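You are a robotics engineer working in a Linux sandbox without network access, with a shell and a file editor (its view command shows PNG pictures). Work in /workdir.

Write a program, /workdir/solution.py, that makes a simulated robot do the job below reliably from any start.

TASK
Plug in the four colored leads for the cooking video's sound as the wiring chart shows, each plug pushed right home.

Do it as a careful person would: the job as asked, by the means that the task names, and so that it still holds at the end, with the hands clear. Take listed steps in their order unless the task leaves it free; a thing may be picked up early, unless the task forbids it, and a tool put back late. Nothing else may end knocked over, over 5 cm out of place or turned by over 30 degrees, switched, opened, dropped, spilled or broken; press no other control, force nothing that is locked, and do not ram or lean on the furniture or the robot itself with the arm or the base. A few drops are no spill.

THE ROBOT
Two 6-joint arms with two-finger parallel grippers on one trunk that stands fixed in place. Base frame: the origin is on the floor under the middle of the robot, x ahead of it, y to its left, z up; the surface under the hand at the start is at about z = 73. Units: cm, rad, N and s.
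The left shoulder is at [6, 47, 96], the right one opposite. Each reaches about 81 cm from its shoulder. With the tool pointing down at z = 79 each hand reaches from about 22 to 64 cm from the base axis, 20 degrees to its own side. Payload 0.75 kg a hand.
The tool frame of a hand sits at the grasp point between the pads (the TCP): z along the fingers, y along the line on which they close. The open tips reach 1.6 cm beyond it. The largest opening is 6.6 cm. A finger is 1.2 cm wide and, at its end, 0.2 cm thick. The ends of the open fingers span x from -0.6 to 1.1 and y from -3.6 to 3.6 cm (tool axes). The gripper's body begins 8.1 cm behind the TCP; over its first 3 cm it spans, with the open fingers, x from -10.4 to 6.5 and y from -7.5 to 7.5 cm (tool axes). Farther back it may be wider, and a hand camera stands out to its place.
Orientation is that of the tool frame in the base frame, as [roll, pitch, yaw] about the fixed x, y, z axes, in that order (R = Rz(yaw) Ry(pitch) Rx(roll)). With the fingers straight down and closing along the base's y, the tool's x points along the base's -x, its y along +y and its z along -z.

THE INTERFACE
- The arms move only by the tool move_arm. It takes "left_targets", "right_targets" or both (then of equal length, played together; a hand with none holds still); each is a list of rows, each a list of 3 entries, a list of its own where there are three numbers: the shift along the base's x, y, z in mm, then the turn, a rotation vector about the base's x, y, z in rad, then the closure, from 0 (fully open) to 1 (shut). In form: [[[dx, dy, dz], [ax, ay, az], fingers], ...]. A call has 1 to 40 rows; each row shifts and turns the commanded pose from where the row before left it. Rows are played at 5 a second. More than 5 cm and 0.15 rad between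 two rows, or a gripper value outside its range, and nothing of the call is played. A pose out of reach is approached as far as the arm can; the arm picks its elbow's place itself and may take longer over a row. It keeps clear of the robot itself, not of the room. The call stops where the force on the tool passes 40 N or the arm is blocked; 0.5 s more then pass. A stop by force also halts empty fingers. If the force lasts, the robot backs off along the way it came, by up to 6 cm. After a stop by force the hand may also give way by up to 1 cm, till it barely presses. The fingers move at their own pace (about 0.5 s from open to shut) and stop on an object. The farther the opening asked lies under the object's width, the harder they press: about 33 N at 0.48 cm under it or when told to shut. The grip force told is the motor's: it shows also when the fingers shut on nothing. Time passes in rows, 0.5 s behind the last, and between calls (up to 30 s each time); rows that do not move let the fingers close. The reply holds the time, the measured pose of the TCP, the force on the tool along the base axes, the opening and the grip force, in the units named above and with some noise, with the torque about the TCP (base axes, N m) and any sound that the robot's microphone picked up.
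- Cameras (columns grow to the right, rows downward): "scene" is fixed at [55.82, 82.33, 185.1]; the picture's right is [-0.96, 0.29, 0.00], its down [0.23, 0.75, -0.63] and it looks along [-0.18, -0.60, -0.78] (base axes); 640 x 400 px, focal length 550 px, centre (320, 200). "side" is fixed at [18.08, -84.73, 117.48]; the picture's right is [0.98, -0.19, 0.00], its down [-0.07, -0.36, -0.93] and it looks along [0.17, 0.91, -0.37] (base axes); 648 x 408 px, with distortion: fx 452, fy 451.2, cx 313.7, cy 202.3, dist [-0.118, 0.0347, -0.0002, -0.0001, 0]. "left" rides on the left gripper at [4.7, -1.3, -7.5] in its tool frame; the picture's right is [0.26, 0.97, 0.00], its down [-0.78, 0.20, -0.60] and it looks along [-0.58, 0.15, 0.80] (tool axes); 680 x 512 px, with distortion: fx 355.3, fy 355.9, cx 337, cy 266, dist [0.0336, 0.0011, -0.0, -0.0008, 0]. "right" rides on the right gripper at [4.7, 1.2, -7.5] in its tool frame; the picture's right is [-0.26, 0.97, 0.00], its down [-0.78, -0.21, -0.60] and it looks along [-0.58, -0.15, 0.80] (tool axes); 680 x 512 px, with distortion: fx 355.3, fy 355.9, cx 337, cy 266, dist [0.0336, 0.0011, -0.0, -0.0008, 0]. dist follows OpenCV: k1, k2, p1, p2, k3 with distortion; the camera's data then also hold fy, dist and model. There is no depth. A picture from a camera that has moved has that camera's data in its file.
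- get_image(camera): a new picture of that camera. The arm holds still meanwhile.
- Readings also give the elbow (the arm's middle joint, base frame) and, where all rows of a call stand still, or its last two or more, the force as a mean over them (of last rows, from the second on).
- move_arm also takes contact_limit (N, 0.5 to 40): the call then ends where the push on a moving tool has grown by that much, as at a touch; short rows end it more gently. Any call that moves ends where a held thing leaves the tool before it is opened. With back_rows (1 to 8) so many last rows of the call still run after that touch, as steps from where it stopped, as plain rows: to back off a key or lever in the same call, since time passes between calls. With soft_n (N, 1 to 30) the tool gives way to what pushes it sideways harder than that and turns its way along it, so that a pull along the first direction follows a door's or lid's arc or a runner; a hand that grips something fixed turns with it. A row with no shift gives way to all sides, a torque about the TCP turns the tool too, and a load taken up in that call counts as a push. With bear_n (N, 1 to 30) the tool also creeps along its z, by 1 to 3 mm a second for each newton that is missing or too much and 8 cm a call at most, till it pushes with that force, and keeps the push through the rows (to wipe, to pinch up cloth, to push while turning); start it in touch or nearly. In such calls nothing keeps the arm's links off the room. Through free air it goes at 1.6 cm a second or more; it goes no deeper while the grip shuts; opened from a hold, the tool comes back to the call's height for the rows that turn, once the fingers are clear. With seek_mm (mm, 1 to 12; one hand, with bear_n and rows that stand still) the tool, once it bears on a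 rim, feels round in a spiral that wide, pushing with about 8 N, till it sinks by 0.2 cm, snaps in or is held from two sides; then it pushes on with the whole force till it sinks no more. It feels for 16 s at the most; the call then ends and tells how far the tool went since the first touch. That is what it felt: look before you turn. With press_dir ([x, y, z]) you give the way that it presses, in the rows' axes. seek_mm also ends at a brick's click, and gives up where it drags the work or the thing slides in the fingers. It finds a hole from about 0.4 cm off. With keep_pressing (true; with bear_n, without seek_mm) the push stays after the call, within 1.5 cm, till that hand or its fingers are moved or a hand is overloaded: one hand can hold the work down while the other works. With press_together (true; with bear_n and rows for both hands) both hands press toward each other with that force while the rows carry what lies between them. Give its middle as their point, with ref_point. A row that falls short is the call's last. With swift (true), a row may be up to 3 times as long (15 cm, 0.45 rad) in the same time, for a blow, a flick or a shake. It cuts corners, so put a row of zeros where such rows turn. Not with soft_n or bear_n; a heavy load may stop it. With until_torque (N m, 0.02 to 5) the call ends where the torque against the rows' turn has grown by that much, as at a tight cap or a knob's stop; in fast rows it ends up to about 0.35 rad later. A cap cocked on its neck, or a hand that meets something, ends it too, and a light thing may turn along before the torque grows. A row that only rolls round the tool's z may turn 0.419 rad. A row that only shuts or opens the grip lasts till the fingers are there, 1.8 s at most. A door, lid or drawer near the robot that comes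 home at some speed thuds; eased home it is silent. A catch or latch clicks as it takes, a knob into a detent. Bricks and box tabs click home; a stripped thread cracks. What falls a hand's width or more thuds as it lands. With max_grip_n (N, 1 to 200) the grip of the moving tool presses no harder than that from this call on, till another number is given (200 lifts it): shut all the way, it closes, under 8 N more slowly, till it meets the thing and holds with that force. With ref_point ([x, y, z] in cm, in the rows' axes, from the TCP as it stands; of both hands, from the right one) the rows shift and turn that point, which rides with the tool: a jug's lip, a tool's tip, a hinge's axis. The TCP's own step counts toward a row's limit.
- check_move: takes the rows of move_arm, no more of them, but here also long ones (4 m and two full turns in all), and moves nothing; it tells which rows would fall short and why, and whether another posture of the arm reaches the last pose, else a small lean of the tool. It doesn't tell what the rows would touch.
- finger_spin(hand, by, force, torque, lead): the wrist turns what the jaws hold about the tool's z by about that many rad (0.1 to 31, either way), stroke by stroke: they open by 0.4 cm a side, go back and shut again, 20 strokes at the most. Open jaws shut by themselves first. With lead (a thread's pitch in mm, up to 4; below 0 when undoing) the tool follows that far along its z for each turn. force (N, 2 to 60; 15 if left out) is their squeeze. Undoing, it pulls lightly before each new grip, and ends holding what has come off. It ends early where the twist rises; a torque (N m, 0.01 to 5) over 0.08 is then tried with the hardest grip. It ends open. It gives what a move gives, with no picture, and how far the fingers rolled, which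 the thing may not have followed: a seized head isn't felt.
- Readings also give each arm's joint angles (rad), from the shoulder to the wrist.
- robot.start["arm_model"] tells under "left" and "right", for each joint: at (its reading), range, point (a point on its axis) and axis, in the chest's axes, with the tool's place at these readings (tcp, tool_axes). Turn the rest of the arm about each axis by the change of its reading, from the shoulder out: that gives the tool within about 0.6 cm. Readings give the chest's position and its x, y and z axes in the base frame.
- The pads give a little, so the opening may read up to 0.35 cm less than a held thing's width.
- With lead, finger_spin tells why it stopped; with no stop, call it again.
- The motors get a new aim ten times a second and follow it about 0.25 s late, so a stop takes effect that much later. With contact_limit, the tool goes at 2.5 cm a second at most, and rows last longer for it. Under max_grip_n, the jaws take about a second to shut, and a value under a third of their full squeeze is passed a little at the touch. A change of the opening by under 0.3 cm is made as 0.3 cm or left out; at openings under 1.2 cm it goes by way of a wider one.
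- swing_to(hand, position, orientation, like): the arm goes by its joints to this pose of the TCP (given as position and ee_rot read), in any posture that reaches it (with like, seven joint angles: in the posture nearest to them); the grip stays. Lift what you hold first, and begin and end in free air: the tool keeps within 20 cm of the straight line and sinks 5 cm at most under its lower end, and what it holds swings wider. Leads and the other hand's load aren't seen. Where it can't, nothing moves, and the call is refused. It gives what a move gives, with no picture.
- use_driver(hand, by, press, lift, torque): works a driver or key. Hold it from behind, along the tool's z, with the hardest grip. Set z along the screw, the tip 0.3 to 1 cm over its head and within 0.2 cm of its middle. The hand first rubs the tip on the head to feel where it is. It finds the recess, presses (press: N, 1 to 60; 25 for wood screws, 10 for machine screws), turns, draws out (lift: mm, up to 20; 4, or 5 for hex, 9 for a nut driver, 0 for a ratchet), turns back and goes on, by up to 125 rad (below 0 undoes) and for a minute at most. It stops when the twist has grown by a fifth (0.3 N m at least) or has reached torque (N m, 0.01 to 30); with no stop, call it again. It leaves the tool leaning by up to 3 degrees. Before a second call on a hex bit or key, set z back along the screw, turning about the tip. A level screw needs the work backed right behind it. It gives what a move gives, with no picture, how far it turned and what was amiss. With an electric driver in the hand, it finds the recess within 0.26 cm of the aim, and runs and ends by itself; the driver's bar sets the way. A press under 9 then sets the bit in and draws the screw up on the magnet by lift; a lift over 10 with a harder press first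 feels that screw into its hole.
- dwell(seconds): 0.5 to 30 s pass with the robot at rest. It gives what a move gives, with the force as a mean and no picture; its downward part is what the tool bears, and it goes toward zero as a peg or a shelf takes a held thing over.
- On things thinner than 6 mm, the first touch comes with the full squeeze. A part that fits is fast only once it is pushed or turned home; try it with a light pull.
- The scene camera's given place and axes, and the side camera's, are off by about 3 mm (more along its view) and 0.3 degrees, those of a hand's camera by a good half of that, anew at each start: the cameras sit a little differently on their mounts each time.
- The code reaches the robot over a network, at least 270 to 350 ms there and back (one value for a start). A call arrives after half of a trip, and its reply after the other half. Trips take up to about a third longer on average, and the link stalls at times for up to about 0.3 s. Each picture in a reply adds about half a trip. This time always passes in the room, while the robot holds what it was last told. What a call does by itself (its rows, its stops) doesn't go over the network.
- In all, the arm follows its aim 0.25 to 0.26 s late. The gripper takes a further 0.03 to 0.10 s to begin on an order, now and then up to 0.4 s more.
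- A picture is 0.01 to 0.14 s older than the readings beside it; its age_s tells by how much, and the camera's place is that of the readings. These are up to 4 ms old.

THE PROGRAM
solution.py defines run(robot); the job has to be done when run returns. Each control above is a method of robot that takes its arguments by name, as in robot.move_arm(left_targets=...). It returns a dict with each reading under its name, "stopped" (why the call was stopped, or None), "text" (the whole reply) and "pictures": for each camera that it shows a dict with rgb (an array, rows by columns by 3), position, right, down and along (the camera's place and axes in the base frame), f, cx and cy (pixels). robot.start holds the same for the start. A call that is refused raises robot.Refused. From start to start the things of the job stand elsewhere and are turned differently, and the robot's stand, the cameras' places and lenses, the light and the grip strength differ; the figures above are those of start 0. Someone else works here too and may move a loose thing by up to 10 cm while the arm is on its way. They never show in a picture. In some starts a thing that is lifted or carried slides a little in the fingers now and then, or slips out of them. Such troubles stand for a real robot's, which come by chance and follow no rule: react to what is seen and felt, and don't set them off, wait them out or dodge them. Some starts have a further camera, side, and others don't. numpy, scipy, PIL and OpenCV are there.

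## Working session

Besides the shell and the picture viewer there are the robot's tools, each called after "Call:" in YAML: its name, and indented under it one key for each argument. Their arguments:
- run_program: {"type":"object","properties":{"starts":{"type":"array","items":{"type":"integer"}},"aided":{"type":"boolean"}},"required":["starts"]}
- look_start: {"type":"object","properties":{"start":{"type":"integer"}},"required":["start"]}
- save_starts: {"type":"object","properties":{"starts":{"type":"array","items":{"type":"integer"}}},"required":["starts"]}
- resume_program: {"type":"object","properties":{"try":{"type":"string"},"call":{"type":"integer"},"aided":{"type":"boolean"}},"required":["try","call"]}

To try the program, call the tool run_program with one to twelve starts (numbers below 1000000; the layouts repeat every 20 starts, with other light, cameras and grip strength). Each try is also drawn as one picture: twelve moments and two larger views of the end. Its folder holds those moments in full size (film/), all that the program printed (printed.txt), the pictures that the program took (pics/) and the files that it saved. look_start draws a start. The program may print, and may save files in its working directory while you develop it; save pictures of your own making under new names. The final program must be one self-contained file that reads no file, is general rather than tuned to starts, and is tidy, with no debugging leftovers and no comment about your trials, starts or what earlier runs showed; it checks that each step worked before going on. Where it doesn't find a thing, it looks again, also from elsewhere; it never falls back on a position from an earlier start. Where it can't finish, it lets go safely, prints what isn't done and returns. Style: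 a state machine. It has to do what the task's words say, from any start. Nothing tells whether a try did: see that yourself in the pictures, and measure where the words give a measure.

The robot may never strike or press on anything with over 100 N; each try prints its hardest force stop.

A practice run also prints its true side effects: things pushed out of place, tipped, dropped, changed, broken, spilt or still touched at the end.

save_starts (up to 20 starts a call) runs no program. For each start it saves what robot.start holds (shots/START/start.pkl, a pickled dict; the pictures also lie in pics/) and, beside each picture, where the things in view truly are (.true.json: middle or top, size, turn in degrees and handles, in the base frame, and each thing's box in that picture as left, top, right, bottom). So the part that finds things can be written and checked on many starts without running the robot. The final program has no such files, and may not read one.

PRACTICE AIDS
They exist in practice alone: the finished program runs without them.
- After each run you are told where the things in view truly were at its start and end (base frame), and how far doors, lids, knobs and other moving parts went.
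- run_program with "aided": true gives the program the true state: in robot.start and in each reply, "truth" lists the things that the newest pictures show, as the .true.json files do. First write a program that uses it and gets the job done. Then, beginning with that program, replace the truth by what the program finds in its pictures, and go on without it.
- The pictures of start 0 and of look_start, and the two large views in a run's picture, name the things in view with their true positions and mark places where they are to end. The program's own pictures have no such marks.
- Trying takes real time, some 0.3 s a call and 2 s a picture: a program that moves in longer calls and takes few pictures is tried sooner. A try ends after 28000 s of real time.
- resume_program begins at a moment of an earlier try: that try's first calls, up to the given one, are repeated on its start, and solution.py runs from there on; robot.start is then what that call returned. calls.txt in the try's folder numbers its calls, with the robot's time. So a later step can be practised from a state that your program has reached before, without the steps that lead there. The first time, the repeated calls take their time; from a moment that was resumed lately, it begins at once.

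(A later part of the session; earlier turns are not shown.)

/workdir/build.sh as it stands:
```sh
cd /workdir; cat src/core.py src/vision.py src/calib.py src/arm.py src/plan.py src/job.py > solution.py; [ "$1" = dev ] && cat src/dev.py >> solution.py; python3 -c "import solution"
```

```bash
cd /workdir && sh build.sh && wc -l solution.py && sed -n 1,390p solution.py
```

```text
1366 solution.py
import numpy as np
import cv2

# The bench frame: origin on the bench top under the mixer's MIC 1 socket, x into the
# sockets, y to the left along their row, z up.  Lengths in cm.
SOCKET_Z = 4.7
SOCKETS = {  # name: (y, diameter of the metal ring, colour of the housing)
    "red microphone OUT": (20.9, 1.75, "red"),
    "blue microphone OUT": (9.98, 1.75, "blue"),
    "mixer MIC 1": (0.0, 1.75, "grey"),
    "mixer MIC 2": (-5.0, 1.75, "grey"),
    "mixer PHONES": (-10.0, 1.37, "grey"),
    "mixer LINE": (-15.0, 1.37, "grey"),
    "mixer POWER": (-20.0, 1.37, "grey"),
    "monitor AUDIO": (-29.29, 1.37, "grey"),
    "monitor PHONES": (-34.08, 1.37, "grey"),
    "battery 12 V": (-43.65, 1.37, "orange"),
}
WIRING = {
    "red": ("red microphone OUT", "mixer MIC 1"),
    "blue": ("blue microphone OUT", "mixer MIC 2"),
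    "green": ("mixer LINE", "monitor AUDIO"),
    "yellow": ("mixer POWER", "battery 12 V"),
}
COLOURS = {socket: colour for colour, sockets in WIRING.items() for socket in sockets}
RINGS = np.array([[0.0, y, SOCKET_Z] for y, _, _ in SOCKETS.values()])
RING_WIDTHS = np.array([width for _, width, _ in SOCKETS.values()])
HOUSINGS = [colour for _, _, colour in SOCKETS.values()]
WOOD = np.array([0.35, -0.38], np.float32)  # log(red / green) and log(blue / green) of the bench top
WIDEST = 6.6
END_FOR_END = np.diag([-1.0, -1.0, 1.0, 1.0])
TILTS = (8, 15, 22, 29, 35, 41)  # degrees by which the fingers may lean toward the pin of the plug they hold
JOINTS = [0, 1, 3, 4, 5, 6]
PLAY = np.array([4.5, 12.5, 6.5, 1.2, 0.6, 3.5]) * 1e-3  # rad by which friction lets each joint trail its aim
STIFFNESS = np.array([77.0, 185.0, 260.0, 51.0, 70.0, 20.0])  # N m per rad
FIRM = 18.0  # N; the least push that takes a plug from its snap to its stop
MOST_BIAS = np.array([1.6, 1.6, 1.6, 0.05, 0.05, 0.05])  # cm and rad; a greater miss means that something is in the way
MOST_LEAD = 0.11  # rad by which the waist may be aimed ahead before the arm counts as blocked


def rot(vector):
    return cv2.Rodrigues(np.asarray(vector, float))[0]


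def rotvec(R):
    return cv2.Rodrigues(np.ascontiguousarray(R))[0].ravel()


def frame(R=np.eye(3), p=(0, 0, 0)):
    T = np.eye(4)
    T[:3, :3], T[:3, 3] = R, p
    return T


def inverse(T):
    return frame(T[:3, :3].T, -T[:3, :3].T @ T[:3, 3])


def apply(T, points):
    return np.asarray(points, float) @ T[:3, :3].T + T[:3, 3]


def shifted(T, shift):
    return frame(T[:3, :3], T[:3, 3] + shift)


def turn_about(point, vector):
    R = rot(vector)
    return frame(R, point - R @ point)


def difference(A, B):
    """Shift and turn that lead from pose A to pose B."""
    return np.r_[B[:3, 3] - A[:3, 3], rotvec(B[:3, :3] @ A[:3, :3].T)]


def attitude(tilt, yaw=0.0, roll=0.0):
    """Fingers down, leaning forward by tilt; rolled about the heading, which is yaw (degrees)."""
    tilt, yaw, roll = np.radians([tilt, yaw, roll])
    return rot([0, 0, yaw]) @ rot([roll, 0, 0]) @ rot([0, -tilt, 0]) @ np.diag([-1.0, 1.0, -1.0])


def camera_pose(picture):
    axes = np.array([picture["right"], picture["down"], picture["along"]], float).T
    return frame(rot(rotvec(axes)), picture["position"])


def corners(xs, ys, zs):
    return np.array([(x, y, z) for x in xs for y in ys for z in zs], float)


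def finger(side, gap):
    """Corners of one finger in the tool frame."""
    inner = gap / 2
    return np.r_[corners((-0.6, 1.1), (inner, inner + 0.3), (1.6,)),
                 corners((-2.2, 2.7), (inner, inner + 2.2), (-5.0,))] * [1, side, 1]


def colour_margins(smooth):
    """By how much each pixel has each colour (above 0: it has it), with the wooden top as the reference."""
    logs = np.log(smooth + 8)
    chroma = logs[..., ::2] - logs[..., 1:2]
    few, wood = chroma[::4, ::4], WOOD
    for _ in range(4):
        near = np.linalg.norm(few - wood, axis=2) < 0.17
        if near.sum() > 200:
            wood = np.median(few[near], 0)
    unclipped = np.clip((250 - smooth[..., 1:2]) / 20, 0, 1)
    red, blue = np.moveaxis(chroma - np.clip(wood - WOOD, -0.15, 0.15) * unclipped, 2, 0)
    brightness = float(np.median(smooth[::4, ::4, 0][near])) if near.any() else 120.0
    light = smooth.max(2)
    glare = light / min(1.4 * brightness, 220) - 1

    def either(plain, pale):
        return np.maximum(np.min(plain, 0), np.min(pale + [glare], 0))

    return {
        "red": either([red + 0.9 * blue - 0.3, red - 0.25], [red + 2 * blue, red - 0.13]),
        "blue": either([blue - red - 0.35], [blue - red - 0.28]),
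        "green": either([-red - 0.15, -blue - 0.1], [-red - 0.08, -blue - 0.05, blue - 2 * red]),
        "yellow": either([-blue - 0.7 * red - 0.42, red + 0.2], [-blue - 3 * red, -blue - 0.2, red + 0.1]),
        "orange": np.minimum(red - 0.45, -blue - 0.3),
        "black": 0.55 - light / brightness,
    }


def sample(image, pixels):
    grid = np.asarray(pixels, np.float32)
    values = cv2.remap(image, grid.reshape(len(grid), -1, 2), None, cv2.INTER_LINEAR, borderMode=cv2.BORDER_CONSTANT)
    return values.reshape(grid.shape[:-1] + image.shape[2:])


class View:
    """A picture of a hand's camera, free of distortion, with its pose in the bench frame."""

    def __init__(self, picture, mount, gap):
        self.f = picture["f"]
        self.K = np.array([[self.f, 0, picture["cx"]], [0, picture.get("fy", self.f), picture["cy"]], [0, 0, 1.0]])
        distortion = np.asarray(picture.get("dist", np.zeros(5)), float)
        self.rgb = cv2.undistort(picture["rgb"], self.K, distortion)
        self.smooth = cv2.GaussianBlur(self.rgb.astype(np.float32), (0, 0), 0.8)
        self.margins = colour_margins(self.smooth)
        self.inside = cv2.erode(cv2.undistort(np.ones(self.rgb.shape[:2], np.float32), self.K, distortion), np.ones((7, 7)), borderValue=0)
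        self.free = self.inside.copy()
        for side in (1, -1):
            cv2.fillConvexPoly(self.free, cv2.convexHull(self.project(finger(side, gap), mount).astype(np.int32)), 0)
        self.pose = self.tool = self.q = None
        self.sockets, self.plugs = [], {}

    def has(self, colour):
        return np.clip(0.5 + self.margins[colour] / 0.2, 0, 1)

    def tinged(self, colour):
        return np.clip(1 + self.margins[colour] / 0.22, 0, 1)

    def others(self, colour):
        """Where the picture shows the colour of another lead."""
        return np.any([self.margins[other] > 0 for other in WIRING if other != colour], 0).astype(np.uint8)

    def project(self, points, pose=None):
        local = apply(inverse(self.pose if pose is None else pose), points) @ self.K.T
        return local[..., :2] / np.maximum(local[..., 2:], 0.5)

    def mask(self, *bodies):
        """The pixels that these convex bodies, each given by its corners, take up."""
        mask = np.zeros(self.free.shape, np.uint8)
        for body in bodies:
            cv2.fillConvexPoly(mask, cv2.convexHull(self.project(body).astype(np.int32)), 1)
        return mask > 0

    def depth(self, points):
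        return apply(inverse(self.pose), points)[..., 2]

    def shows(self, points):
        """Whether each point lies in the picture and clear of the fingers."""
        return sample(self.free, self.project(np.reshape(points, (-1, 3)))).ravel() > 0.9

    def on_level(self, pixels, z):
        rays = np.c_[pixels, np.ones(len(pixels))] @ np.linalg.inv(self.K).T @ self.pose[:3, :3].T
        return self.pose[:3, 3] + rays * ((z - self.pose[2, 3]) / np.minimum(rays[:, 2:], -1e-3))


class Plug:
    """The shape of a lead's plugs.  Plug frame: origin in the body's middle, x toward the pin."""

    LYING = [1.0, 1.0, 0.1, 0.02, 0.04, 0.3]
    ASKEW = [1.0, 0.3, 0.3, 0.4, 0.12, 0.2]
    HELD = [0.5, 0.3, 0.3, 0.02, 0.15, 0.015]
    SEATED = [1.0, 0.15, 0.05, 0.3, 0.02, 0.02]

    def __init__(self, colour, width, pin, pin_width):
        self.colour, self.width, self.pin = colour, width, pin
        half, radius = np.array([3.0, width, width]) / 2, 0.31
        self.tip = np.array([half[0] + pin, 0, 0])
        ball = corners(*[(0, 0.45, 1)] * 3)
        ball = ball[ball.max(1) == 1]
        ball /= np.linalg.norm(ball, axis=1, keepdims=True)
        signs = corners(*[(-1, 1)] * 3)
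        angles = np.arange(16) * np.pi / 8
        circle = np.c_[0 * angles, np.cos(angles), np.sin(angles)]
        self.box = (half - radius / 3) * signs
        self.parts = [((half - radius + radius * ball) * signs[:, None]).reshape(-1, 3),
                      np.r_[circle * 0.42 - [half[0], 0, 0], circle * 0.29 - [half[0] + 1, 0, 0]],
                      np.r_[circle * pin_width / 2 + [half[0], 0, 0], circle * pin_width / 2 + self.tip]]
        leans = [rot([0, pitch, 0]) @ rot([roll, 0, 0]) for pitch in (0, 0.22, 0.44, -0.22) for roll in (0, np.pi / 4)]
        self.rests = np.array([frame(R, [0, 0, -np.min(np.concatenate(self.parts) @ R[2]) - half[2]]) for R in leans[1:]])

    def outline(self, view, pose, held):
        """Points on the visible outlines of body (0), black sleeve (1) and pin (2), their normals and parts."""
        hulls, rows = [], []
        for part in self.parts:
            pixels = view.project(apply(pose, part)).astype(np.float32)
            order = cv2.convexHull(pixels, returnPoints=False).ravel()
            hulls.append((part[np.r_[order, order[0]]], pixels[np.r_[order, order[0]]]))
        eye = apply(inverse(pose), view.pose[:3, 3])
        covers = [1, None, 0] if eye[0] < 0 else [2, 0, None]
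        for k, ((points, pixels), cover) in enumerate(zip(hulls, covers)):
            steps = np.diff(pixels, axis=0)
            lengths = np.linalg.norm(steps, axis=1) + 1e-6
            along = np.r_[0, np.cumsum(lengths)]
            s = np.arange(0, along[-1], max(1.5, along[-1] / 120, view.f / view.depth(pose[:3, 3]) / 14))
            i = np.searchsorted(along, s, "right") - 1
            t = ((s - along[i]) / lengths[i])[:, None]
            on, normals = points[i] + t * (points[i + 1] - points[i]), (steps / lengths[:, None])[i, ::-1] * [1, -1]
            seen = np.array([cover is None or cv2.pointPolygonTest(hulls[cover][1], tuple(pixel), True) < -1.5
                             for pixel in (pixels[i] + t * steps[i]).tolist()])
            if held and k == 0:
                seen &= (on[:, 1] * np.sign(eye[1]) < 0.3) | (np.abs(on[:, 0]) > 1.17)
            rows.append(np.c_[on, normals, np.full(len(s), k)][seen])
        rows = np.concatenate(rows)
        return rows[:, :3], rows[:, 3:5], rows[:, 5].astype(int)

    def edge_strengths(self, view, pixels, normals, parts, reach):
        """Along each normal: the offsets, the slope of the picture, and how like the part's edge it is."""
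        steps = np.arange(-reach - 2, reach + 2.1, 0.5)
        lines = pixels[:, None] + steps[:, None] * normals[:, None]
        colours, own, black = (sample(image, lines) for image in (view.smooth, view.tinged(self.colour), view.tinged("black")))
        slope = np.linalg.norm(colours[:, 5:-3] - colours[:, 3:-5], axis=2)
        gates = np.stack([own[:, :-8] * (1 - 0.6 * own[:, 8:]),
                          black[:, :-8] * (colours[:, 8:].max(2) > colours[:, :-8].max(2)),
                          np.full(slope.shape, 0.6 if reach <= 3 else 0.0)])
        return steps[4:-4], slope, slope * gates[parts, np.arange(len(parts))]

    def refine(self, view, pose, expected, spread, reaches=(7, 5, 4, 3, 3)):
        """Fit the outline, tied to the expected pose by spread (cm and rad, plug axes): pose, share that fits."""
        stiffness = np.diag(1 / np.asarray(spread, float) ** 2)
        nudges = [frame(rot(d[3:]), d[:3]) for d in np.eye(6) * 1e-3]
        for reach in reaches:
            points, normals, parts = self.outline(view, pose, spread is self.HELD)
            pixels = view.project(apply(pose, points))
            steps, slope, strength = self.edge_strengths(view, pixels, normals, parts, reach)
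            strength = strength[:, 1:-1] * (slope[:, 1:-1] >= np.maximum(slope[:, :-2], slope[:, 2:]))
            rows, best = np.arange(len(parts)), np.argmax(strength * np.exp(-(steps[1:-1] / reach) ** 2), 1)
            before, top, after = (slope[rows, best + k] for k in range(3))
            offset = steps[1 + best] + 0.25 * np.clip((after - before) / np.maximum(2 * top - before - after, 1e-3), -1, 1)
            clear = np.clip((strength[rows, best] - 1.5) / 6, 0, 1)
            J = np.array([((view.project(apply(pose @ n, points)) - pixels) * normals).sum(1) for n in nudges]).T / 1e-3
            pull, d = difference(np.eye(4), inverse(pose) @ expected), np.zeros(6)
            for _ in range(5):
                weights = 0.5 * clear / (1 + ((offset - J @ d) / (reach / 2.5)) ** 2) ** 2
                d = np.linalg.solve(J.T * weights @ J + stiffness, J.T @ (weights * offset) + stiffness @ pull)
            pose = pose @ frame(rot(d[3:]), d[:3])
        seen = (parts < 2) & (sample(view.others(self.colour), pixels - 3 * normals).ravel() == 0)
        fits = seen & (np.abs(offset - J @ d) < 1.5) & (clear > 0.2)
        return pose, fits.sum() / max(seen.sum(), 0.7 * np.sum(parts < 2))

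    def near(self, view, expected, spread):
        """The plug near an expected pose, held or seated, from where it may have slid or tipped: pose, share that fits."""
        held, span = spread is self.HELD, 45
        pitches = np.radians(range(-35, 36, 5)) if held else [0.0]
        slope_x, slope_y = (cv2.Sobel(view.smooth, cv2.CV_32F, k, 1 - k) / 8 for k in (1, 0))
        maps = {}
        for k in range(16):
            n = np.array([np.cos(k * np.pi / 8), np.sin(k * np.pi / 8)], np.float32)
            edge = cv2.dilate(np.minimum(np.linalg.norm(slope_x * n[0] + slope_y * n[1], axis=2) / 14, 1), np.ones((3, 3)))
            for part, colour in enumerate((self.colour, "black")):
                inner = cv2.warpAffine(view.tinged(colour), np.c_[np.eye(2), 3 * n], edge.shape[::-1])
                maps[part, k] = np.pad(edge * inner, 2 * span)
        guesses, ray = [], expected[:3, 3] - view.pose[:3, 3]
        for pitch in pitches:
            for farther in (-0.05, 0.0, 0.05):
                pose = shifted(expected @ frame(rot([0, pitch, 0])), farther * ray)
                points, normals, parts = self.outline(view, pose, held)
                pixels = np.clip(np.round(view.project(apply(pose, points))), -span, np.add(view.free.shape[::-1], span - 1)).astype(int) + span
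                ways = np.round(np.arctan2(normals[:, 1], normals[:, 0]) / (np.pi / 8)).astype(int) % 16
                score = np.mean([maps[part, way][v:v + 2 * span + 1, u:u + 2 * span + 1]
                                 for (u, v), way, part in zip(pixels, ways, parts) if part < 2], 0)
                _, top, _, (u, v) = cv2.minMaxLoc(score)
                shift = view.pose[:3, :2] @ [u - span, v - span] * view.depth(pose[:3, 3]) / view.f
                guesses.append((top, shifted(pose, shift)))
        guesses.sort(key=lambda guess: -guess[0])
        return max((self.refine(view, pose, expected, spread, (5, 4, 3, 3, 3)) for _, pose in guesses[:4]), key=lambda fit: fit[1])

    def likeness(self, view, poses):
        """For each pose, how well the colours in the picture suit a plug there (1 at best)."""
        probes = np.r_[self.box, [[-1.9, 0, 0], [-2.2, 0, 0], [-3.0, 0, 0]]]
        pixels = view.project(probes @ np.swapaxes(poses[:, :3, :3], 1, 2) + poses[:, None, :3, 3])
        box, middle = pixels[:, :8], pixels[:, :8].mean(1, keepdims=True)
        angles = np.arange(16) * np.pi / 8
        outline = np.take_along_axis(box, np.argmax(box @ [np.cos(angles), np.sin(angles)], 1)[..., None], 1)
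        sides = np.roll(outline, -1, 1) - outline
        weights = np.linalg.norm(sides, axis=2)
        weights = np.tile(weights / weights.sum(1, keepdims=True) / 3, 3)
        rim = np.concatenate([outline + k * sides for k in (0.17, 0.5, 0.83)], 1) - middle
        own = view.has(self.colour)
        inside, crossed, around = ((weights * np.mean([sample(image, middle + k * rim) for k in scales], 0)).sum(1) for image, scales in
                                   ((own, (0.4, 0.8)), (np.float32(view.others(self.colour)), (0.4, 0.8)), (own, (1.25,))))
        body = inside + 0.5 * np.minimum(crossed, inside) - around
        sleeve = sample(view.has("black") * (1 - own) * view.free, pixels[:, 8:10]).mean(1)
        return 0.75 * body + 0.17 * sleeve + 0.08 * sample(own, pixels[:, 10:])[:, 0]

    def sleeve_seen(self, view, pose):
        """How black the picture is where a plug at this pose has its sleeve."""
        probes = view.project(apply(pose, lattice((-2.4, -1.7), (0, 0), (0, 0), step=0.1)))
        return sample(view.has("black") * (1 - view.has(self.colour)) * view.free, probes).mean()

    def leads_around(self, view, pose):
        """Where the picture shows any lead or plug but this one."""
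        itself = view.mask(apply(pose, self.box + np.sign(self.box) * 0.35), apply(pose, corners((-5.0, -1.5), (-0.6, 0.6), (-0.7, 0.4))))
        own = (view.margins[self.colour] > 0) & ~itself
        return cv2.morphologyEx(own | view.others(self.colour), cv2.MORPH_OPEN, np.ones((5, 5))).astype(np.float32)

    def snagged(self, view, pose):
        """Whether another lead runs over the held plug."""
        others = cv2.morphologyEx(view.others(self.colour) & (view.margins["orange"] < 0), cv2.MORPH_OPEN, np.ones((5, 5)))
        parts = self.box, corners((1.5, self.tip[0]), (-0.3, 0.3), (-0.3, 0.3))
        on, around = (others[view.mask(*[apply(pose, part + margin * np.sign(part)) for part in parts])].sum()
                      * (view.depth(pose[:3, 3]) / view.f) ** 2 for margin in (0, 0.45))
        return on > 0.15 and around > 0.85

    def guesses(self, view, poses):
        """Guesses and their spreads from flat poses, the likeliest first: flat, on edge or propped up, turned round."""
        yield poses[0], self.LYING
        leaning = [poses[:300] @ rest for rest in self.rests]
        scores = np.array([self.likeness(view, group) for group in leaning])
        for k in np.argsort(-scores.max(1))[:3]:
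            yield leaning[k][np.argmax(scores[k])], self.ASKEW
        yield poses[np.argmax(poses[:, :3, 0] @ poses[0, :3, 0] < -0.7)], self.LYING

    def fit_lying(self, view, poses):
        """The best fit near these flat poses, with the sleeve at the black end: pose, share that fits."""
        fits = []
        for guess, spread in self.guesses(view, poses):
            pose, share = self.refine(view, guess, guess, spread, (9, 7, 5, 4, 3, 3))
            fits.append((share - 0.06 * (spread is self.ASKEW), pose, spread))
            if share > 0.75:
                break
        share, pose, spread = max(fits, key=lambda fit: fit[0])
        if share <= 0.5:
            return poses[0], share
        if self.sleeve_seen(view, pose @ END_FOR_END) > self.sleeve_seen(view, pose) + 0.15:
            return self.refine(view, pose @ END_FOR_END, pose @ END_FOR_END, spread)
        return pose, share

    def on_bench(self, view):
        """The plugs that lie on the bench in this view: pairs of a pose and whether it is seen whole and fits."""
        own = cv2.morphologyEx((view.margins[self.colour] > 0).astype(np.uint8), cv2.MORPH_OPEN, np.ones((3, 3)))
        mask = cv2.morphologyEx(own | view.others(self.colour), cv2.MORPH_CLOSE, np.ones((5, 5)))
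        inset = cv2.distanceTransform(mask & cv2.dilate(own, np.ones((19, 19))), cv2.DIST_L2, 5)
        rows, columns = np.nonzero(inset > 2.5)
        places = view.on_level(np.c_[columns, rows], self.width / 2)
        inset = inset[rows, columns] * view.depth(places) / view.f
        places = places[(inset > 0.45) & (inset < 1.8) & (np.abs(places[:, :2] - [-21, -10]) < [21, 52]).all(1)]
        places = np.unique(np.round(places[:, :2] / 0.3), axis=0)[:1000] * 0.3
        if not len(places):
            return []
        headings = np.array([frame(rot([0, 0, a]), [0, 0, self.width / 2]) for a in np.radians(range(0, 360, 12))])
        poses = np.tile(headings, (len(places), 1, 1))
        poses[:, :2, 3] = np.repeat(places, len(headings), 0)
        scores, found = self.likeness(view, poses), []
        while scores.max() > 0.5 and len(found) < 4:
            best = poses[np.argmax(scores)]
            nearby = (np.abs(apply(inverse(best), poses[:, :3, 3])[:, :2]) < [2.8, 1.2]).all(1)
            pose, share = self.fit_lying(view, poses[nearby][np.argsort(-scores[nearby])])
            body = view.project(apply(pose, lattice((-1.3, 1.3), (-0.45, 0.45), (0, 0), step=0.15)))
            coloured, crossed = sample(own, body).mean(), sample(view.others(self.colour), body).mean()
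            around = view.project(pose[:3, 3] + corners((-2.6, 2.6), (-2.4, 2.4), (0,)))
            whole = view.shows(apply(pose, [[-2.6, 0, 0], [0, 0, 0], [2.2, 0, 0]])).all() and sample(view.inside, around).min() > 0.9
            if coloured > 0.5 or (share > 0.7 and coloured > 0.3):
                fitting = share > 0.6 and scores.max() > 0.55 and coloured + crossed > 0.88
                found.append((pose, fitting and whole and self.sleeve_seen(view, pose) > 0.15))
            scores[nearby] = 0
        return found


PLUGS = {plug.colour: plug for plug in (Plug("red", 1.5, 3.0, 0.58), Plug("blue", 1.5, 3.0, 0.58),
                                        Plug("green", 1.3, 1.4, 0.3), Plug("yellow", 1.3, 1.0, 0.45))}


def find_rings(rgb):
```

```bash
cd /workdir && sed -n 391,780p solution.py
```

```text
    """Bright rings with a dark hole: rows of column, row, mean diameter."""
    zoom = 2
    grey = cv2.resize(cv2.GaussianBlur(rgb.min(2), (0, 0), 0.5), None, fx=zoom, fy=zoom, interpolation=cv2.INTER_CUBIC)
    hits = []
    for level in range(44, 236, 10):
        contours, tree = cv2.findContours((grey > level).astype(np.uint8), cv2.RETR_CCOMP, cv2.CHAIN_APPROX_NONE)
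        for contour, (_, _, child, parent) in zip(contours, tree[0] if contours else []):
            if parent >= 0 or child < 0 or tree[0][child][0] >= 0 or not 40 < len(contour) < 450 or len(contours[child]) < 8:
                continue
            centre, axes, _ = cv2.fitEllipse(contour)
            hole, bore, _ = cv2.fitEllipse(contours[child])
            area, bore_share = np.pi / 4 * axes[0] * axes[1], bore[0] * bore[1] / (axes[0] * axes[1])
            if (abs(cv2.contourArea(contour) - area) < 0.025 * area and axes[0] > 0.35 * axes[1]
                    and np.hypot(*np.subtract(centre, hole)) < 0.1 * axes[0] + 0.5
                    and 0.03 < bore_share < 0.42):
                hits.append([*(np.add(centre, 0.5) / zoom - 0.5), np.sqrt(axes[0] * axes[1]) / zoom, bore_share])
    hits, rings = np.reshape(hits, (-1, 4)), []
    while len(hits):
        same = np.hypot(*(hits[:, :2] - hits[0, :2]).T) < 3
        if same.sum() >= 2 and np.median(hits[same, 3]) < 0.32:
            rings.append(np.median(hits[same, :3], 0))
        hits = hits[~same]
    return np.reshape(rings, (-1, 3))


def housing_colour(view, ring):
    angles = np.arange(12) * np.pi / 6
    around = ring[:2] + 0.85 * ring[2] * np.c_[np.cos(angles), np.sin(angles)]
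    return next((colour for colour in ("red", "blue", "orange") if np.median(sample(view.margins[colour], around)) > 0), "grey")


class Calibration:
    """Kalman filter on the socket rings: where the bench is, and how both arms' readings err."""

    def __init__(self):
        self.x = np.zeros(42)
        self.x[:3] = [-51.0, -9.0, -73.0]
        arm = [0.5] * 3 + [0.005] * 3 + [0.015, 0.012, 0.012, 0.05, 0.04, 0.04] + [0.17] * 3 + [0.004] * 3
        self.P = np.diag(np.array([5.0, 10.0, 0.2, 0.002, 0.002, 0.06] + arm + arm) ** 2)

    def poses(self, arm, q, x=None):
        """Tool and camera in the bench frame, and the camera's derivative by the state."""
        x = self.x if x is None else x
        own = x[arm.slot]
        bench = frame(rot(x[3:6]), x[:3])
        base = bench @ shifted(turn_about(arm.shoulder, own[3:6]), own[:3])
        tool, axes, points = arm.forward(q + own[6:12], base)
        camera = tool @ arm.mount @ frame(rot(own[15:]), own[12:15])
        c, eye, zero = camera[:3, 3], np.eye(3), np.zeros((3, 3))

        def turning(axes, points):
            return np.r_[np.cross(axes, c - points).T, axes.T]

        G = np.zeros((6, len(x)))
        G[:, :6] = np.c_[np.r_[eye, zero], turning(eye, x[:3])]
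        G[:, arm.slot] = np.c_[np.r_[eye, zero], turning(eye, points[1]), turning(axes, points),
                               np.r_[camera[:3, :3], zero], np.r_[zero, camera[:3, :3]]]
        return tool, camera, G

    def base(self, arm):
        own = self.x[arm.slot]
        return frame(rot(self.x[3:6]), self.x[:3]) @ shifted(turn_about(arm.shoulder, own[3:6]), own[:3])

    JITTER = np.diag(np.array([0.04] * 3 + [0.0012] * 3) ** 2)

    @staticmethod
    def pixel_slopes(view, camera, points):
        centre = view.project(points, camera)
        moved = [frame(rot(d[3:]) @ camera[:3, :3], camera[:3, 3] + d[:3]) for d in np.eye(6) * 1e-4]
        return centre.ravel(), np.array([(view.project(points, m) - centre).ravel() for m in moved]).T / 1e-4

    def solve(self, arm, q, view, points, pixels):
        """The state that these rings lead to: misfit, state, covariance, camera pose."""
        x = self.x
        for _ in range(4):
            _, camera, G = self.poses(arm, q, x)
            expected, C = self.pixel_slopes(view, camera, points)
            H = C @ G
            S = H @ self.P @ H.T + C @ self.JITTER @ C.T + 0.3 ** 2 * np.eye(len(H))
            surprise = pixels.ravel() - expected + H @ (x - self.x)
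            weighted = np.linalg.solve(S, surprise)
            x = self.x + self.P @ H.T @ weighted
        d = self.JITTER @ C.T @ weighted
        camera = self.poses(arm, q, x)[1]
        camera = frame(rot(d[3:]) @ camera[:3, :3], camera[:3, 3] + d[:3])
        return surprise @ weighted, x, self.P - self.P @ H.T @ np.linalg.solve(S, H @ self.P), camera

    def observe(self, arm, view):
        """Tell which ring is which, learn from them, and correct the view's pose.  Gives the sockets seen."""
        rings = find_rings(view.rgb)
        housings = [housing_colour(view, ring) for ring in rings]
        _, camera, G = self.poses(arm, view.q)
        expected, C = self.pixel_slopes(view, camera, RINGS)
        doubt = C @ (G @ self.P @ G.T + self.JITTER) @ C.T + np.eye(len(C))
        pairs = []
        for i, j in np.ndindex(len(rings), len(RINGS)):
            rows = slice(2 * j, 2 * j + 2)
            off = rings[i, :2] - expected[rows]
            if off @ np.linalg.solve(doubt[rows, rows], off) < 40:
                pairs.append((i, j))

        def judge(chosen):
            seen, named = np.array(chosen).T
            misfit, x, P, camera = self.solve(arm, view.q, view, RINGS[named], rings[seen, :2])
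            centres = view.project(RINGS[named], camera)
            spans = np.stack([view.project(RINGS[named] + d, camera) - centres for d in np.eye(3)[1:] * 0.01], 1)
            sizes = np.sqrt(np.abs(np.linalg.det(spans))) * 100 * RING_WIDTHS[named]
            odd = sum(housings[i] != HOUSINGS[j] for i, j in chosen) + 2 * np.sum(np.abs(rings[seen, 2] / sizes - 1) > 0.17)
            return 12 * (len(chosen) - odd) - misfit / 2, dict(chosen), x, P, camera

        readings = []
        for seed in pairs:
            if any(reading[1].get(seed[0]) == seed[1] for reading in readings):
                continue
            reading = judge([seed])
            untried = list(pairs) if reading[0] > -6 else []
            while True:
                centres = view.project(RINGS, reading[4])
                misses = {(i, j): np.linalg.norm(rings[i, :2] - centres[j]) / rings[i, 2] for i, j in untried
                          if i not in reading[1] and j not in reading[1].values()}
                if min(misses.values(), default=9) > 1.5:
                    break
                pair = min(misses, key=misses.get)
                untried.remove(pair)
                reading = max(reading, judge([*reading[1].items(), pair]), key=lambda r: r[0])
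            readings.append(reading)
        readings.sort(key=lambda r: -r[0])
        if not readings:
            return []
        score, names, x, P, camera = readings[0]
        rivals = [r[0] for r in readings if any(names.get(i, j) != j for i, j in r[1].items())]
        lone_guess = len(names) == 1 and np.diag(doubt).reshape(-1, 2)[list(names.values())].mean() > 400
        if score < max(rivals + [0]) + 4 or lone_guess:
            return []
        self.x, self.P = x, P
        view.tool, view.pose = self.poses(arm, view.q)[0], camera
        return [list(SOCKETS)[j] for j in names.values()]


def lattice(*spans, step=1.5):
    return corners(*[np.linspace(low, high, int(np.ceil((high - low) / step)) + 1) for low, high in spans])


FINGERS = np.concatenate([finger(side, 3.0)[:4] * (1 - t) + finger(side, 3.0)[4:] * t
                          for side in (1, -1) for t in np.linspace(0, 1, 6)])
HAND = np.r_[lattice((-2.2, 2.7), (-3.8, 3.8), (-8, -5.5)),  # finger roots
             lattice((-2.5, 2.7), (-7.5, 7.5), (-11, -8.1)),  # rail
             lattice((-9.9, -3), (-2.4, 2.4), (-14, -9.4)),  # bracket
             lattice((-10.8, -10.8), (-2.4, 2.4), (-12, -11.2)),
             lattice((3.5, 6.5), (-2.5, 2.5), (-9.5, -7)),  # camera
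             lattice((-3, 3), (-3, 3), (-20, -11), step=3)]  # wrist
FIXTURES = np.array([
    [(0, -47, 0), (10, 24.2, 7.7)],  # housings
    [(-1.2, -48, 0), (10, 25, 1.5)],  # board
    [(3.2, -14.2, 0), (5.5, 0, 9.3)],  # knobs
    [(1.5, 19.2, 0), (4.8, 22.6, 19.2)],  # red microphone
    [(1.5, 8.3, 0), (4.8, 11.7, 19.2)],  # blue microphone
    [(4.5, -37, 0), (8, -26.5, 14.2)],  # monitor's screen
    [(11, -90, 0), (30, 30, 35)],  # charts
    [(-25.2, -90, 0), (-19, -58.5, 10.6)],  # jars
    [(-14, -90, 0), (6, -64, 9)],  # rack
])
STAND = np.array([(-20, -70, 0), (18.5, 70, 82)])  # the robot's own stand, in the base frame


def clearance(points, boxes):
    outside = np.maximum(boxes[:, None, 0] - points, points - boxes[:, None, 1])
    return np.min(np.linalg.norm(np.maximum(outside, 0), axis=2) + np.minimum(outside.max(2), 0))


def between(start, goals, step, turn=0.1):
    """Poses along straight lines from start through the goals."""
    poses = []
    for goal in goals:
        d = difference(start, goal)
        n = int(max(1, np.ceil(np.linalg.norm(d[:3]) / step), np.ceil(np.linalg.norm(d[3:]) / turn)))
        poses += [frame(rot(k * d[3:]) @ start[:3, :3], start[:3, 3] + k * d[:3]) for k in np.arange(1, n + 1) / n]
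        start = goal
    return poses


class Setback(Exception):
    """A step did not work out."""


class Arm:
    """One arm, commanded by true poses of its tool in the bench frame."""

    def __init__(self, robot, name, calibration):
        self.robot, self.name, self.calibration = robot, name, calibration
        self.side = 1 if name == "left" else -1
        self.slot = slice(6, 24) if name == "left" else slice(24, 42)
        start, model = robot.start, robot.start["arm_model"][name]
        chest = frame(np.array(start["chest axes"]).T, np.round(start["chest position"], 1))
        self.axes = np.array(model["axis"])[JOINTS] @ chest[:3, :3].T
        self.axes /= np.linalg.norm(self.axes, axis=1, keepdims=True)
        self.points = apply(chest, np.array(model["point"])[JOINTS])
        self.home = chest @ frame(rot(rotvec(np.array(model["tool_axes"]).T)), model["tcp"])
        self.at = np.array(model["at"])[JOINTS]
        self.range = np.array(model["range"])[JOINTS]
        self.shoulder = self.points[1]
        self.slack = np.zeros(6)  # by how much friction holds each joint behind its aim
        self.bias = np.zeros(6)  # the shift and turn by which the tool was last off its aim beyond that
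        self.closure = 0.0
        self.snapped = self.stuck = False
        self.centre = 0.0  # where the fingers meet, along the tool's y
        self.read(start)
        self.aim = self.reading
        self.mount = inverse(self.reading) @ camera_pose(start["pictures"][name])

    def forward(self, q, base=np.eye(4)):
        T, axes, points = base, [], []
        for axis, point, angle in zip(self.axes, self.points, q - self.at):
            axes.append(T[:3, :3] @ axis)
            points.append(apply(T, point))
            T = T @ turn_about(point, axis * angle)
        return T @ self.home, np.array(axes), np.array(points)

    def solve(self, goal, q, base=np.eye(4), rounds=20, damping=0.02):
        """Joint angles near q for this pose, and what is left of the way (cm)."""
        scale = np.array([1, 1, 1, 15, 15, 15.0])
        for _ in range(rounds):
            T, axes, points = self.forward(q, base)
            error = difference(T, goal) * scale
            if np.linalg.norm(error) < 0.003:
                break
            J = np.r_[np.cross(axes, T[:3, 3] - points).T, axes.T] * scale[:, None]
            step = np.linalg.solve(J.T @ J + damping * np.eye(6), J.T @ error)
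            q = np.clip(q + step * min(1, 0.4 / (np.abs(step).max() + 1e-9)), *self.range.T)
        return q, np.linalg.norm(error)

    def joints_for(self, goal, q):
        """Joint readings at which the tool truly has this pose in the bench frame."""
        offsets = self.calibration.x[self.slot][6:12]
        q, miss = self.solve(goal, q + offsets, self.calibration.base(self))
        return q - offsets, miss

    def strain(self, poses, boxes=FIXTURES, q=np.array([0.8, 0.4, 1.7, 0.0, 0.9, 0.8])):
        """How near these poses come to the arm's limits or the boxes: 0 if far, infinite if too near."""
        boxes = np.r_[boxes, [STAND + self.calibration.x[:3]]]
        rooms = [min(clearance(apply(pose, HAND), boxes), clearance(apply(pose, FINGERS), boxes) + 1.2) for pose in poses]
        if min(rooms) < 0.7:
            return np.inf
        worst = 0.0
        for pose, room in zip(poses, rooms):
            q, miss = self.joints_for(pose, q)
            margins = np.array([(room - 0.7) / 1.5, (q[2] - 0.5) / 0.5, (q[4] - 0.2) / 0.3,
                                (np.minimum(q - self.range[:, 0], self.range[:, 1] - q).min() - 0.08) / 0.3])
            if miss > 0.05 or margins.min() < 0:
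                return np.inf
            worst = max(worst, np.sum(np.maximum(1 - margins, 0) ** 2))
        return worst

    def read(self, reply):
        roll, pitch, yaw = reply[self.name + "_ee_rot"]
        self.reading = frame(rot([0, 0, yaw]) @ rot([0, pitch, 0]) @ rot([roll, 0, 0]), reply[self.name + "_position"])
        self.q = self.solve(self.reading, np.array(reply[self.name + "_joint angles"])[JOINTS], rounds=2, damping=20)[0]
        self.gap = reply[self.name + "_finger_gap"]
        self.load = np.array(reply[self.name + "_wrist_force"], float)

    @property
    def pose(self):
        return self.calibration.poses(self, self.q)[0]

    def aim_for(self, q):
        """The pose to command for these joint aims: the arm sags the more, the farther it reaches."""
        T = self.forward(q)[0]
        outward = T[:2, 3] - self.shoulder[:2]
        reach = np.linalg.norm(outward)
        sag = np.r_[outward * 0.02 * (1 - 20 / reach), 0.042 * (reach - 35)]
        return frame(rot(self.bias[3:]) @ T[:3, :3], T[:3, 3] + sag + self.bias[:3])

    def play(self, aims, rest, **options):
        """Lead the commanded pose through these aims, then keep it for so many rows."""
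        aims = between(self.aim, aims, 4.5, 0.14)
        aims += (aims or [self.aim])[-1:] * rest
        for first in range(0, len(aims), 40):
            rows = []
            for aim in aims[first:first + 40]:
                d, self.aim = difference(self.aim, aim).round(12), aim
                rows.append([list(d[:3] * 10), list(d[3:]), self.closure])
            reply = self.robot.move_arm(**{self.name + "_targets": rows}, **options)
            self.read(reply)
            self.snapped |= "snap" in str(reply.get("heard"))
            if reply["stopped"]:
                self.aim = self.reading
                break
            if any("out of reach" in key for key in reply):
                self.aim = self.aim_for(self.q + self.slack)
        return reply["stopped"]

    def move(self, *goals, step=3.0):
        """Straight through the given poses; each joint is aimed ahead by its friction play."""
        path = [self.q]
        for pose in between(self.pose, goals, step):
            path.append(self.joints_for(pose, path[-1])[0])
        slack, aims = self.slack, []
        for before, after in zip(path, path[1:]):
            slack = np.where(np.abs(after - before) > 4e-4, PLAY * np.sign(after - before), slack)
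            aims.append(self.aim_for(after + slack))
        stopped = self.play(aims, 1)
        if stopped or np.linalg.norm(difference(self.pose, goals[-1])[:3]) > 2:
            self.bias = np.zeros(6)
            raise Setback(stopped or "the arm did not get to its goal")
        self.slack = np.where(np.abs(self.q - path[0]) > 0.002, slack, np.clip(path[-1] + slack - self.q, -PLAY, PLAY))
        self.bias = np.clip(self.bias + difference(self.aim_for(self.q + self.slack), self.aim), -MOST_BIAS, MOST_BIAS)

    def seek(self, radius):
        """Feel for a hole ahead, and end with a touch so that the commanded pose is known again."""
        ahead = self.calibration.base(self)[0, :3]
        stopped = self.play([], 5, bear_n=9, seek_mm=radius, press_dir=list(ahead))
        for _ in range(3):
            stopped = stopped or self.play([shifted(self.aim, 1.5 * ahead)], 0, contact_limit=1.5)

    def press(self, goal, point, force, rocking=0.0):
        """Aim the soft joints past the goal so that they push at the point with this force (N), rocking round sideways."""
        q = self.joints_for(goal, self.q)[0]
        _, axes, points = self.forward(self.q + self.calibration.x[self.slot][6:12], self.calibration.base(self))
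        give = np.cross(axes, point - points) / 100 / STIFFNESS[:, None]
        sways = [[0.0, np.sin(angle), np.cos(angle)] for angle in np.arange(8 if rocking else 0) * np.pi / 4]
        aims = force + rocking * np.array(sways + [[0.0, 0.0, 0.0]])
        leads = aims @ give[0]
        aims[:, 1] -= (leads - np.clip(leads, -MOST_LEAD, MOST_LEAD)) / give[0, 1]
        return self.play(between(self.aim, [self.aim_for(q + self.slack + give @ aim) for aim in aims], 1.5, 0.06), 2)

    def relax(self):
        self.press(self.pose, self.pose[:3, 3], np.zeros(3))

    def settle(self, goal, tolerance, tries=4):
        for _ in range(tries):
            d = difference(self.pose, goal)
            if np.linalg.norm(d[:3]) < tolerance and np.linalg.norm(d[3:]) < 0.015:
                break
            self.move(goal)

    def travel(self, goal, height, boxes=FIXTURES):
        """To the goal by way of at least this height, with a detour where the straight way is tight."""
        start, routes = self.pose, []
        turn = np.arctan2(-goal[0, 1], goal[1, 1]) - np.arctan2(-start[0, 1], start[1, 1])
        for rise, back in [(0, 0), (0, 3), (4, 0), (4, 4), (0, 7), (10, 0), (10, 7), (16, 10)]:
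            ups = [shifted(end, [0, 0, max(0, height + rise - end[2, 3])]) for end in (start, goal)]
            route = [ups[0], shifted(ups[0], [-back * (start[0, 3] > -14), 0, 0]),
                     shifted(ups[1], [-back * (goal[0, 3] > -14), 0, 0]), ups[1], goal]
            if abs(turn) > 2.5:  # the wrist cannot turn the fingers through the backward heading
                route.insert(2, frame(rot([0, 0, turn / 2]) @ start[:3, :3], (route[1][:3, 3] + route[2][:3, 3]) / 2))
            poses = [pose for pose in between(start, route, 3, 0.2) if np.abs(difference(start, pose)[:3]).max() > 1.5]
            strain = self.strain(poses + [goal], boxes, self.q)
            routes.append((strain + 0.03 * (rise + back), route))
            if strain < self.strain([goal], boxes) + 0.4:
                break
        strain, route = min(routes, key=lambda r: r[0])
        self.stuck = strain == np.inf and self.strain([goal], boxes) < np.inf
        if strain == np.inf:
            raise Setback("there is no free way to the goal")
        self.move(*[pose for before, pose in zip([start] + route, route) if pose is goal or not np.allclose(before, pose)])

    def unwind(self):
        """Get out of a posture from which no way leads on: up and away from the fixtures, then by the joints."""
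        near = self.pose[0, 3] > -12
        for shift in ([-2 * near, 0, 3], [-4 * near, 0, 3], [0, 0, max(0, 24 - self.pose[2, 3])]):
            self.play([shifted(self.aim, shift)], 1)
        rest = frame(attitude(0), [28, 36 * self.side, 103])
        try:
            self.read(self.robot.swing_to(hand=self.name, position=list(rest[:3, 3]), orientation=[np.pi, 0, np.pi],
                                          like=self.robot.start[self.name + "_joint angles"]))
        except self.robot.Refused:
            return
        self.aim = rest if np.linalg.norm(difference(self.reading, rest)[:3]) < 2 else self.reading
        self.bias, self.stuck = np.zeros(6), False

    def open_to(self, gap):
        self.closure = float(np.clip(1 - gap / WIDEST, 0, 1))
        self.play([], 1)

    def look(self):
        picture = self.robot.get_image(camera=self.name)["pictures"][self.name]
        view = View(picture, self.mount, self.gap)
        view.q = self.solve(camera_pose(picture) @ inverse(self.mount), self.q, rounds=3, damping=20)[0]
        view.tool, view.pose, _ = self.calibration.poses(self, view.q)
        view.sockets = self.calibration.observe(self, view)
        return view


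def heading(pose):
    return np.degrees(np.arctan2(pose[1, 0], pose[0, 0]))


def lying_at(plug, x, y, yaw):
    return frame(rot([0, 0, np.radians(yaw)]), [x, y, plug.width / 2])
```

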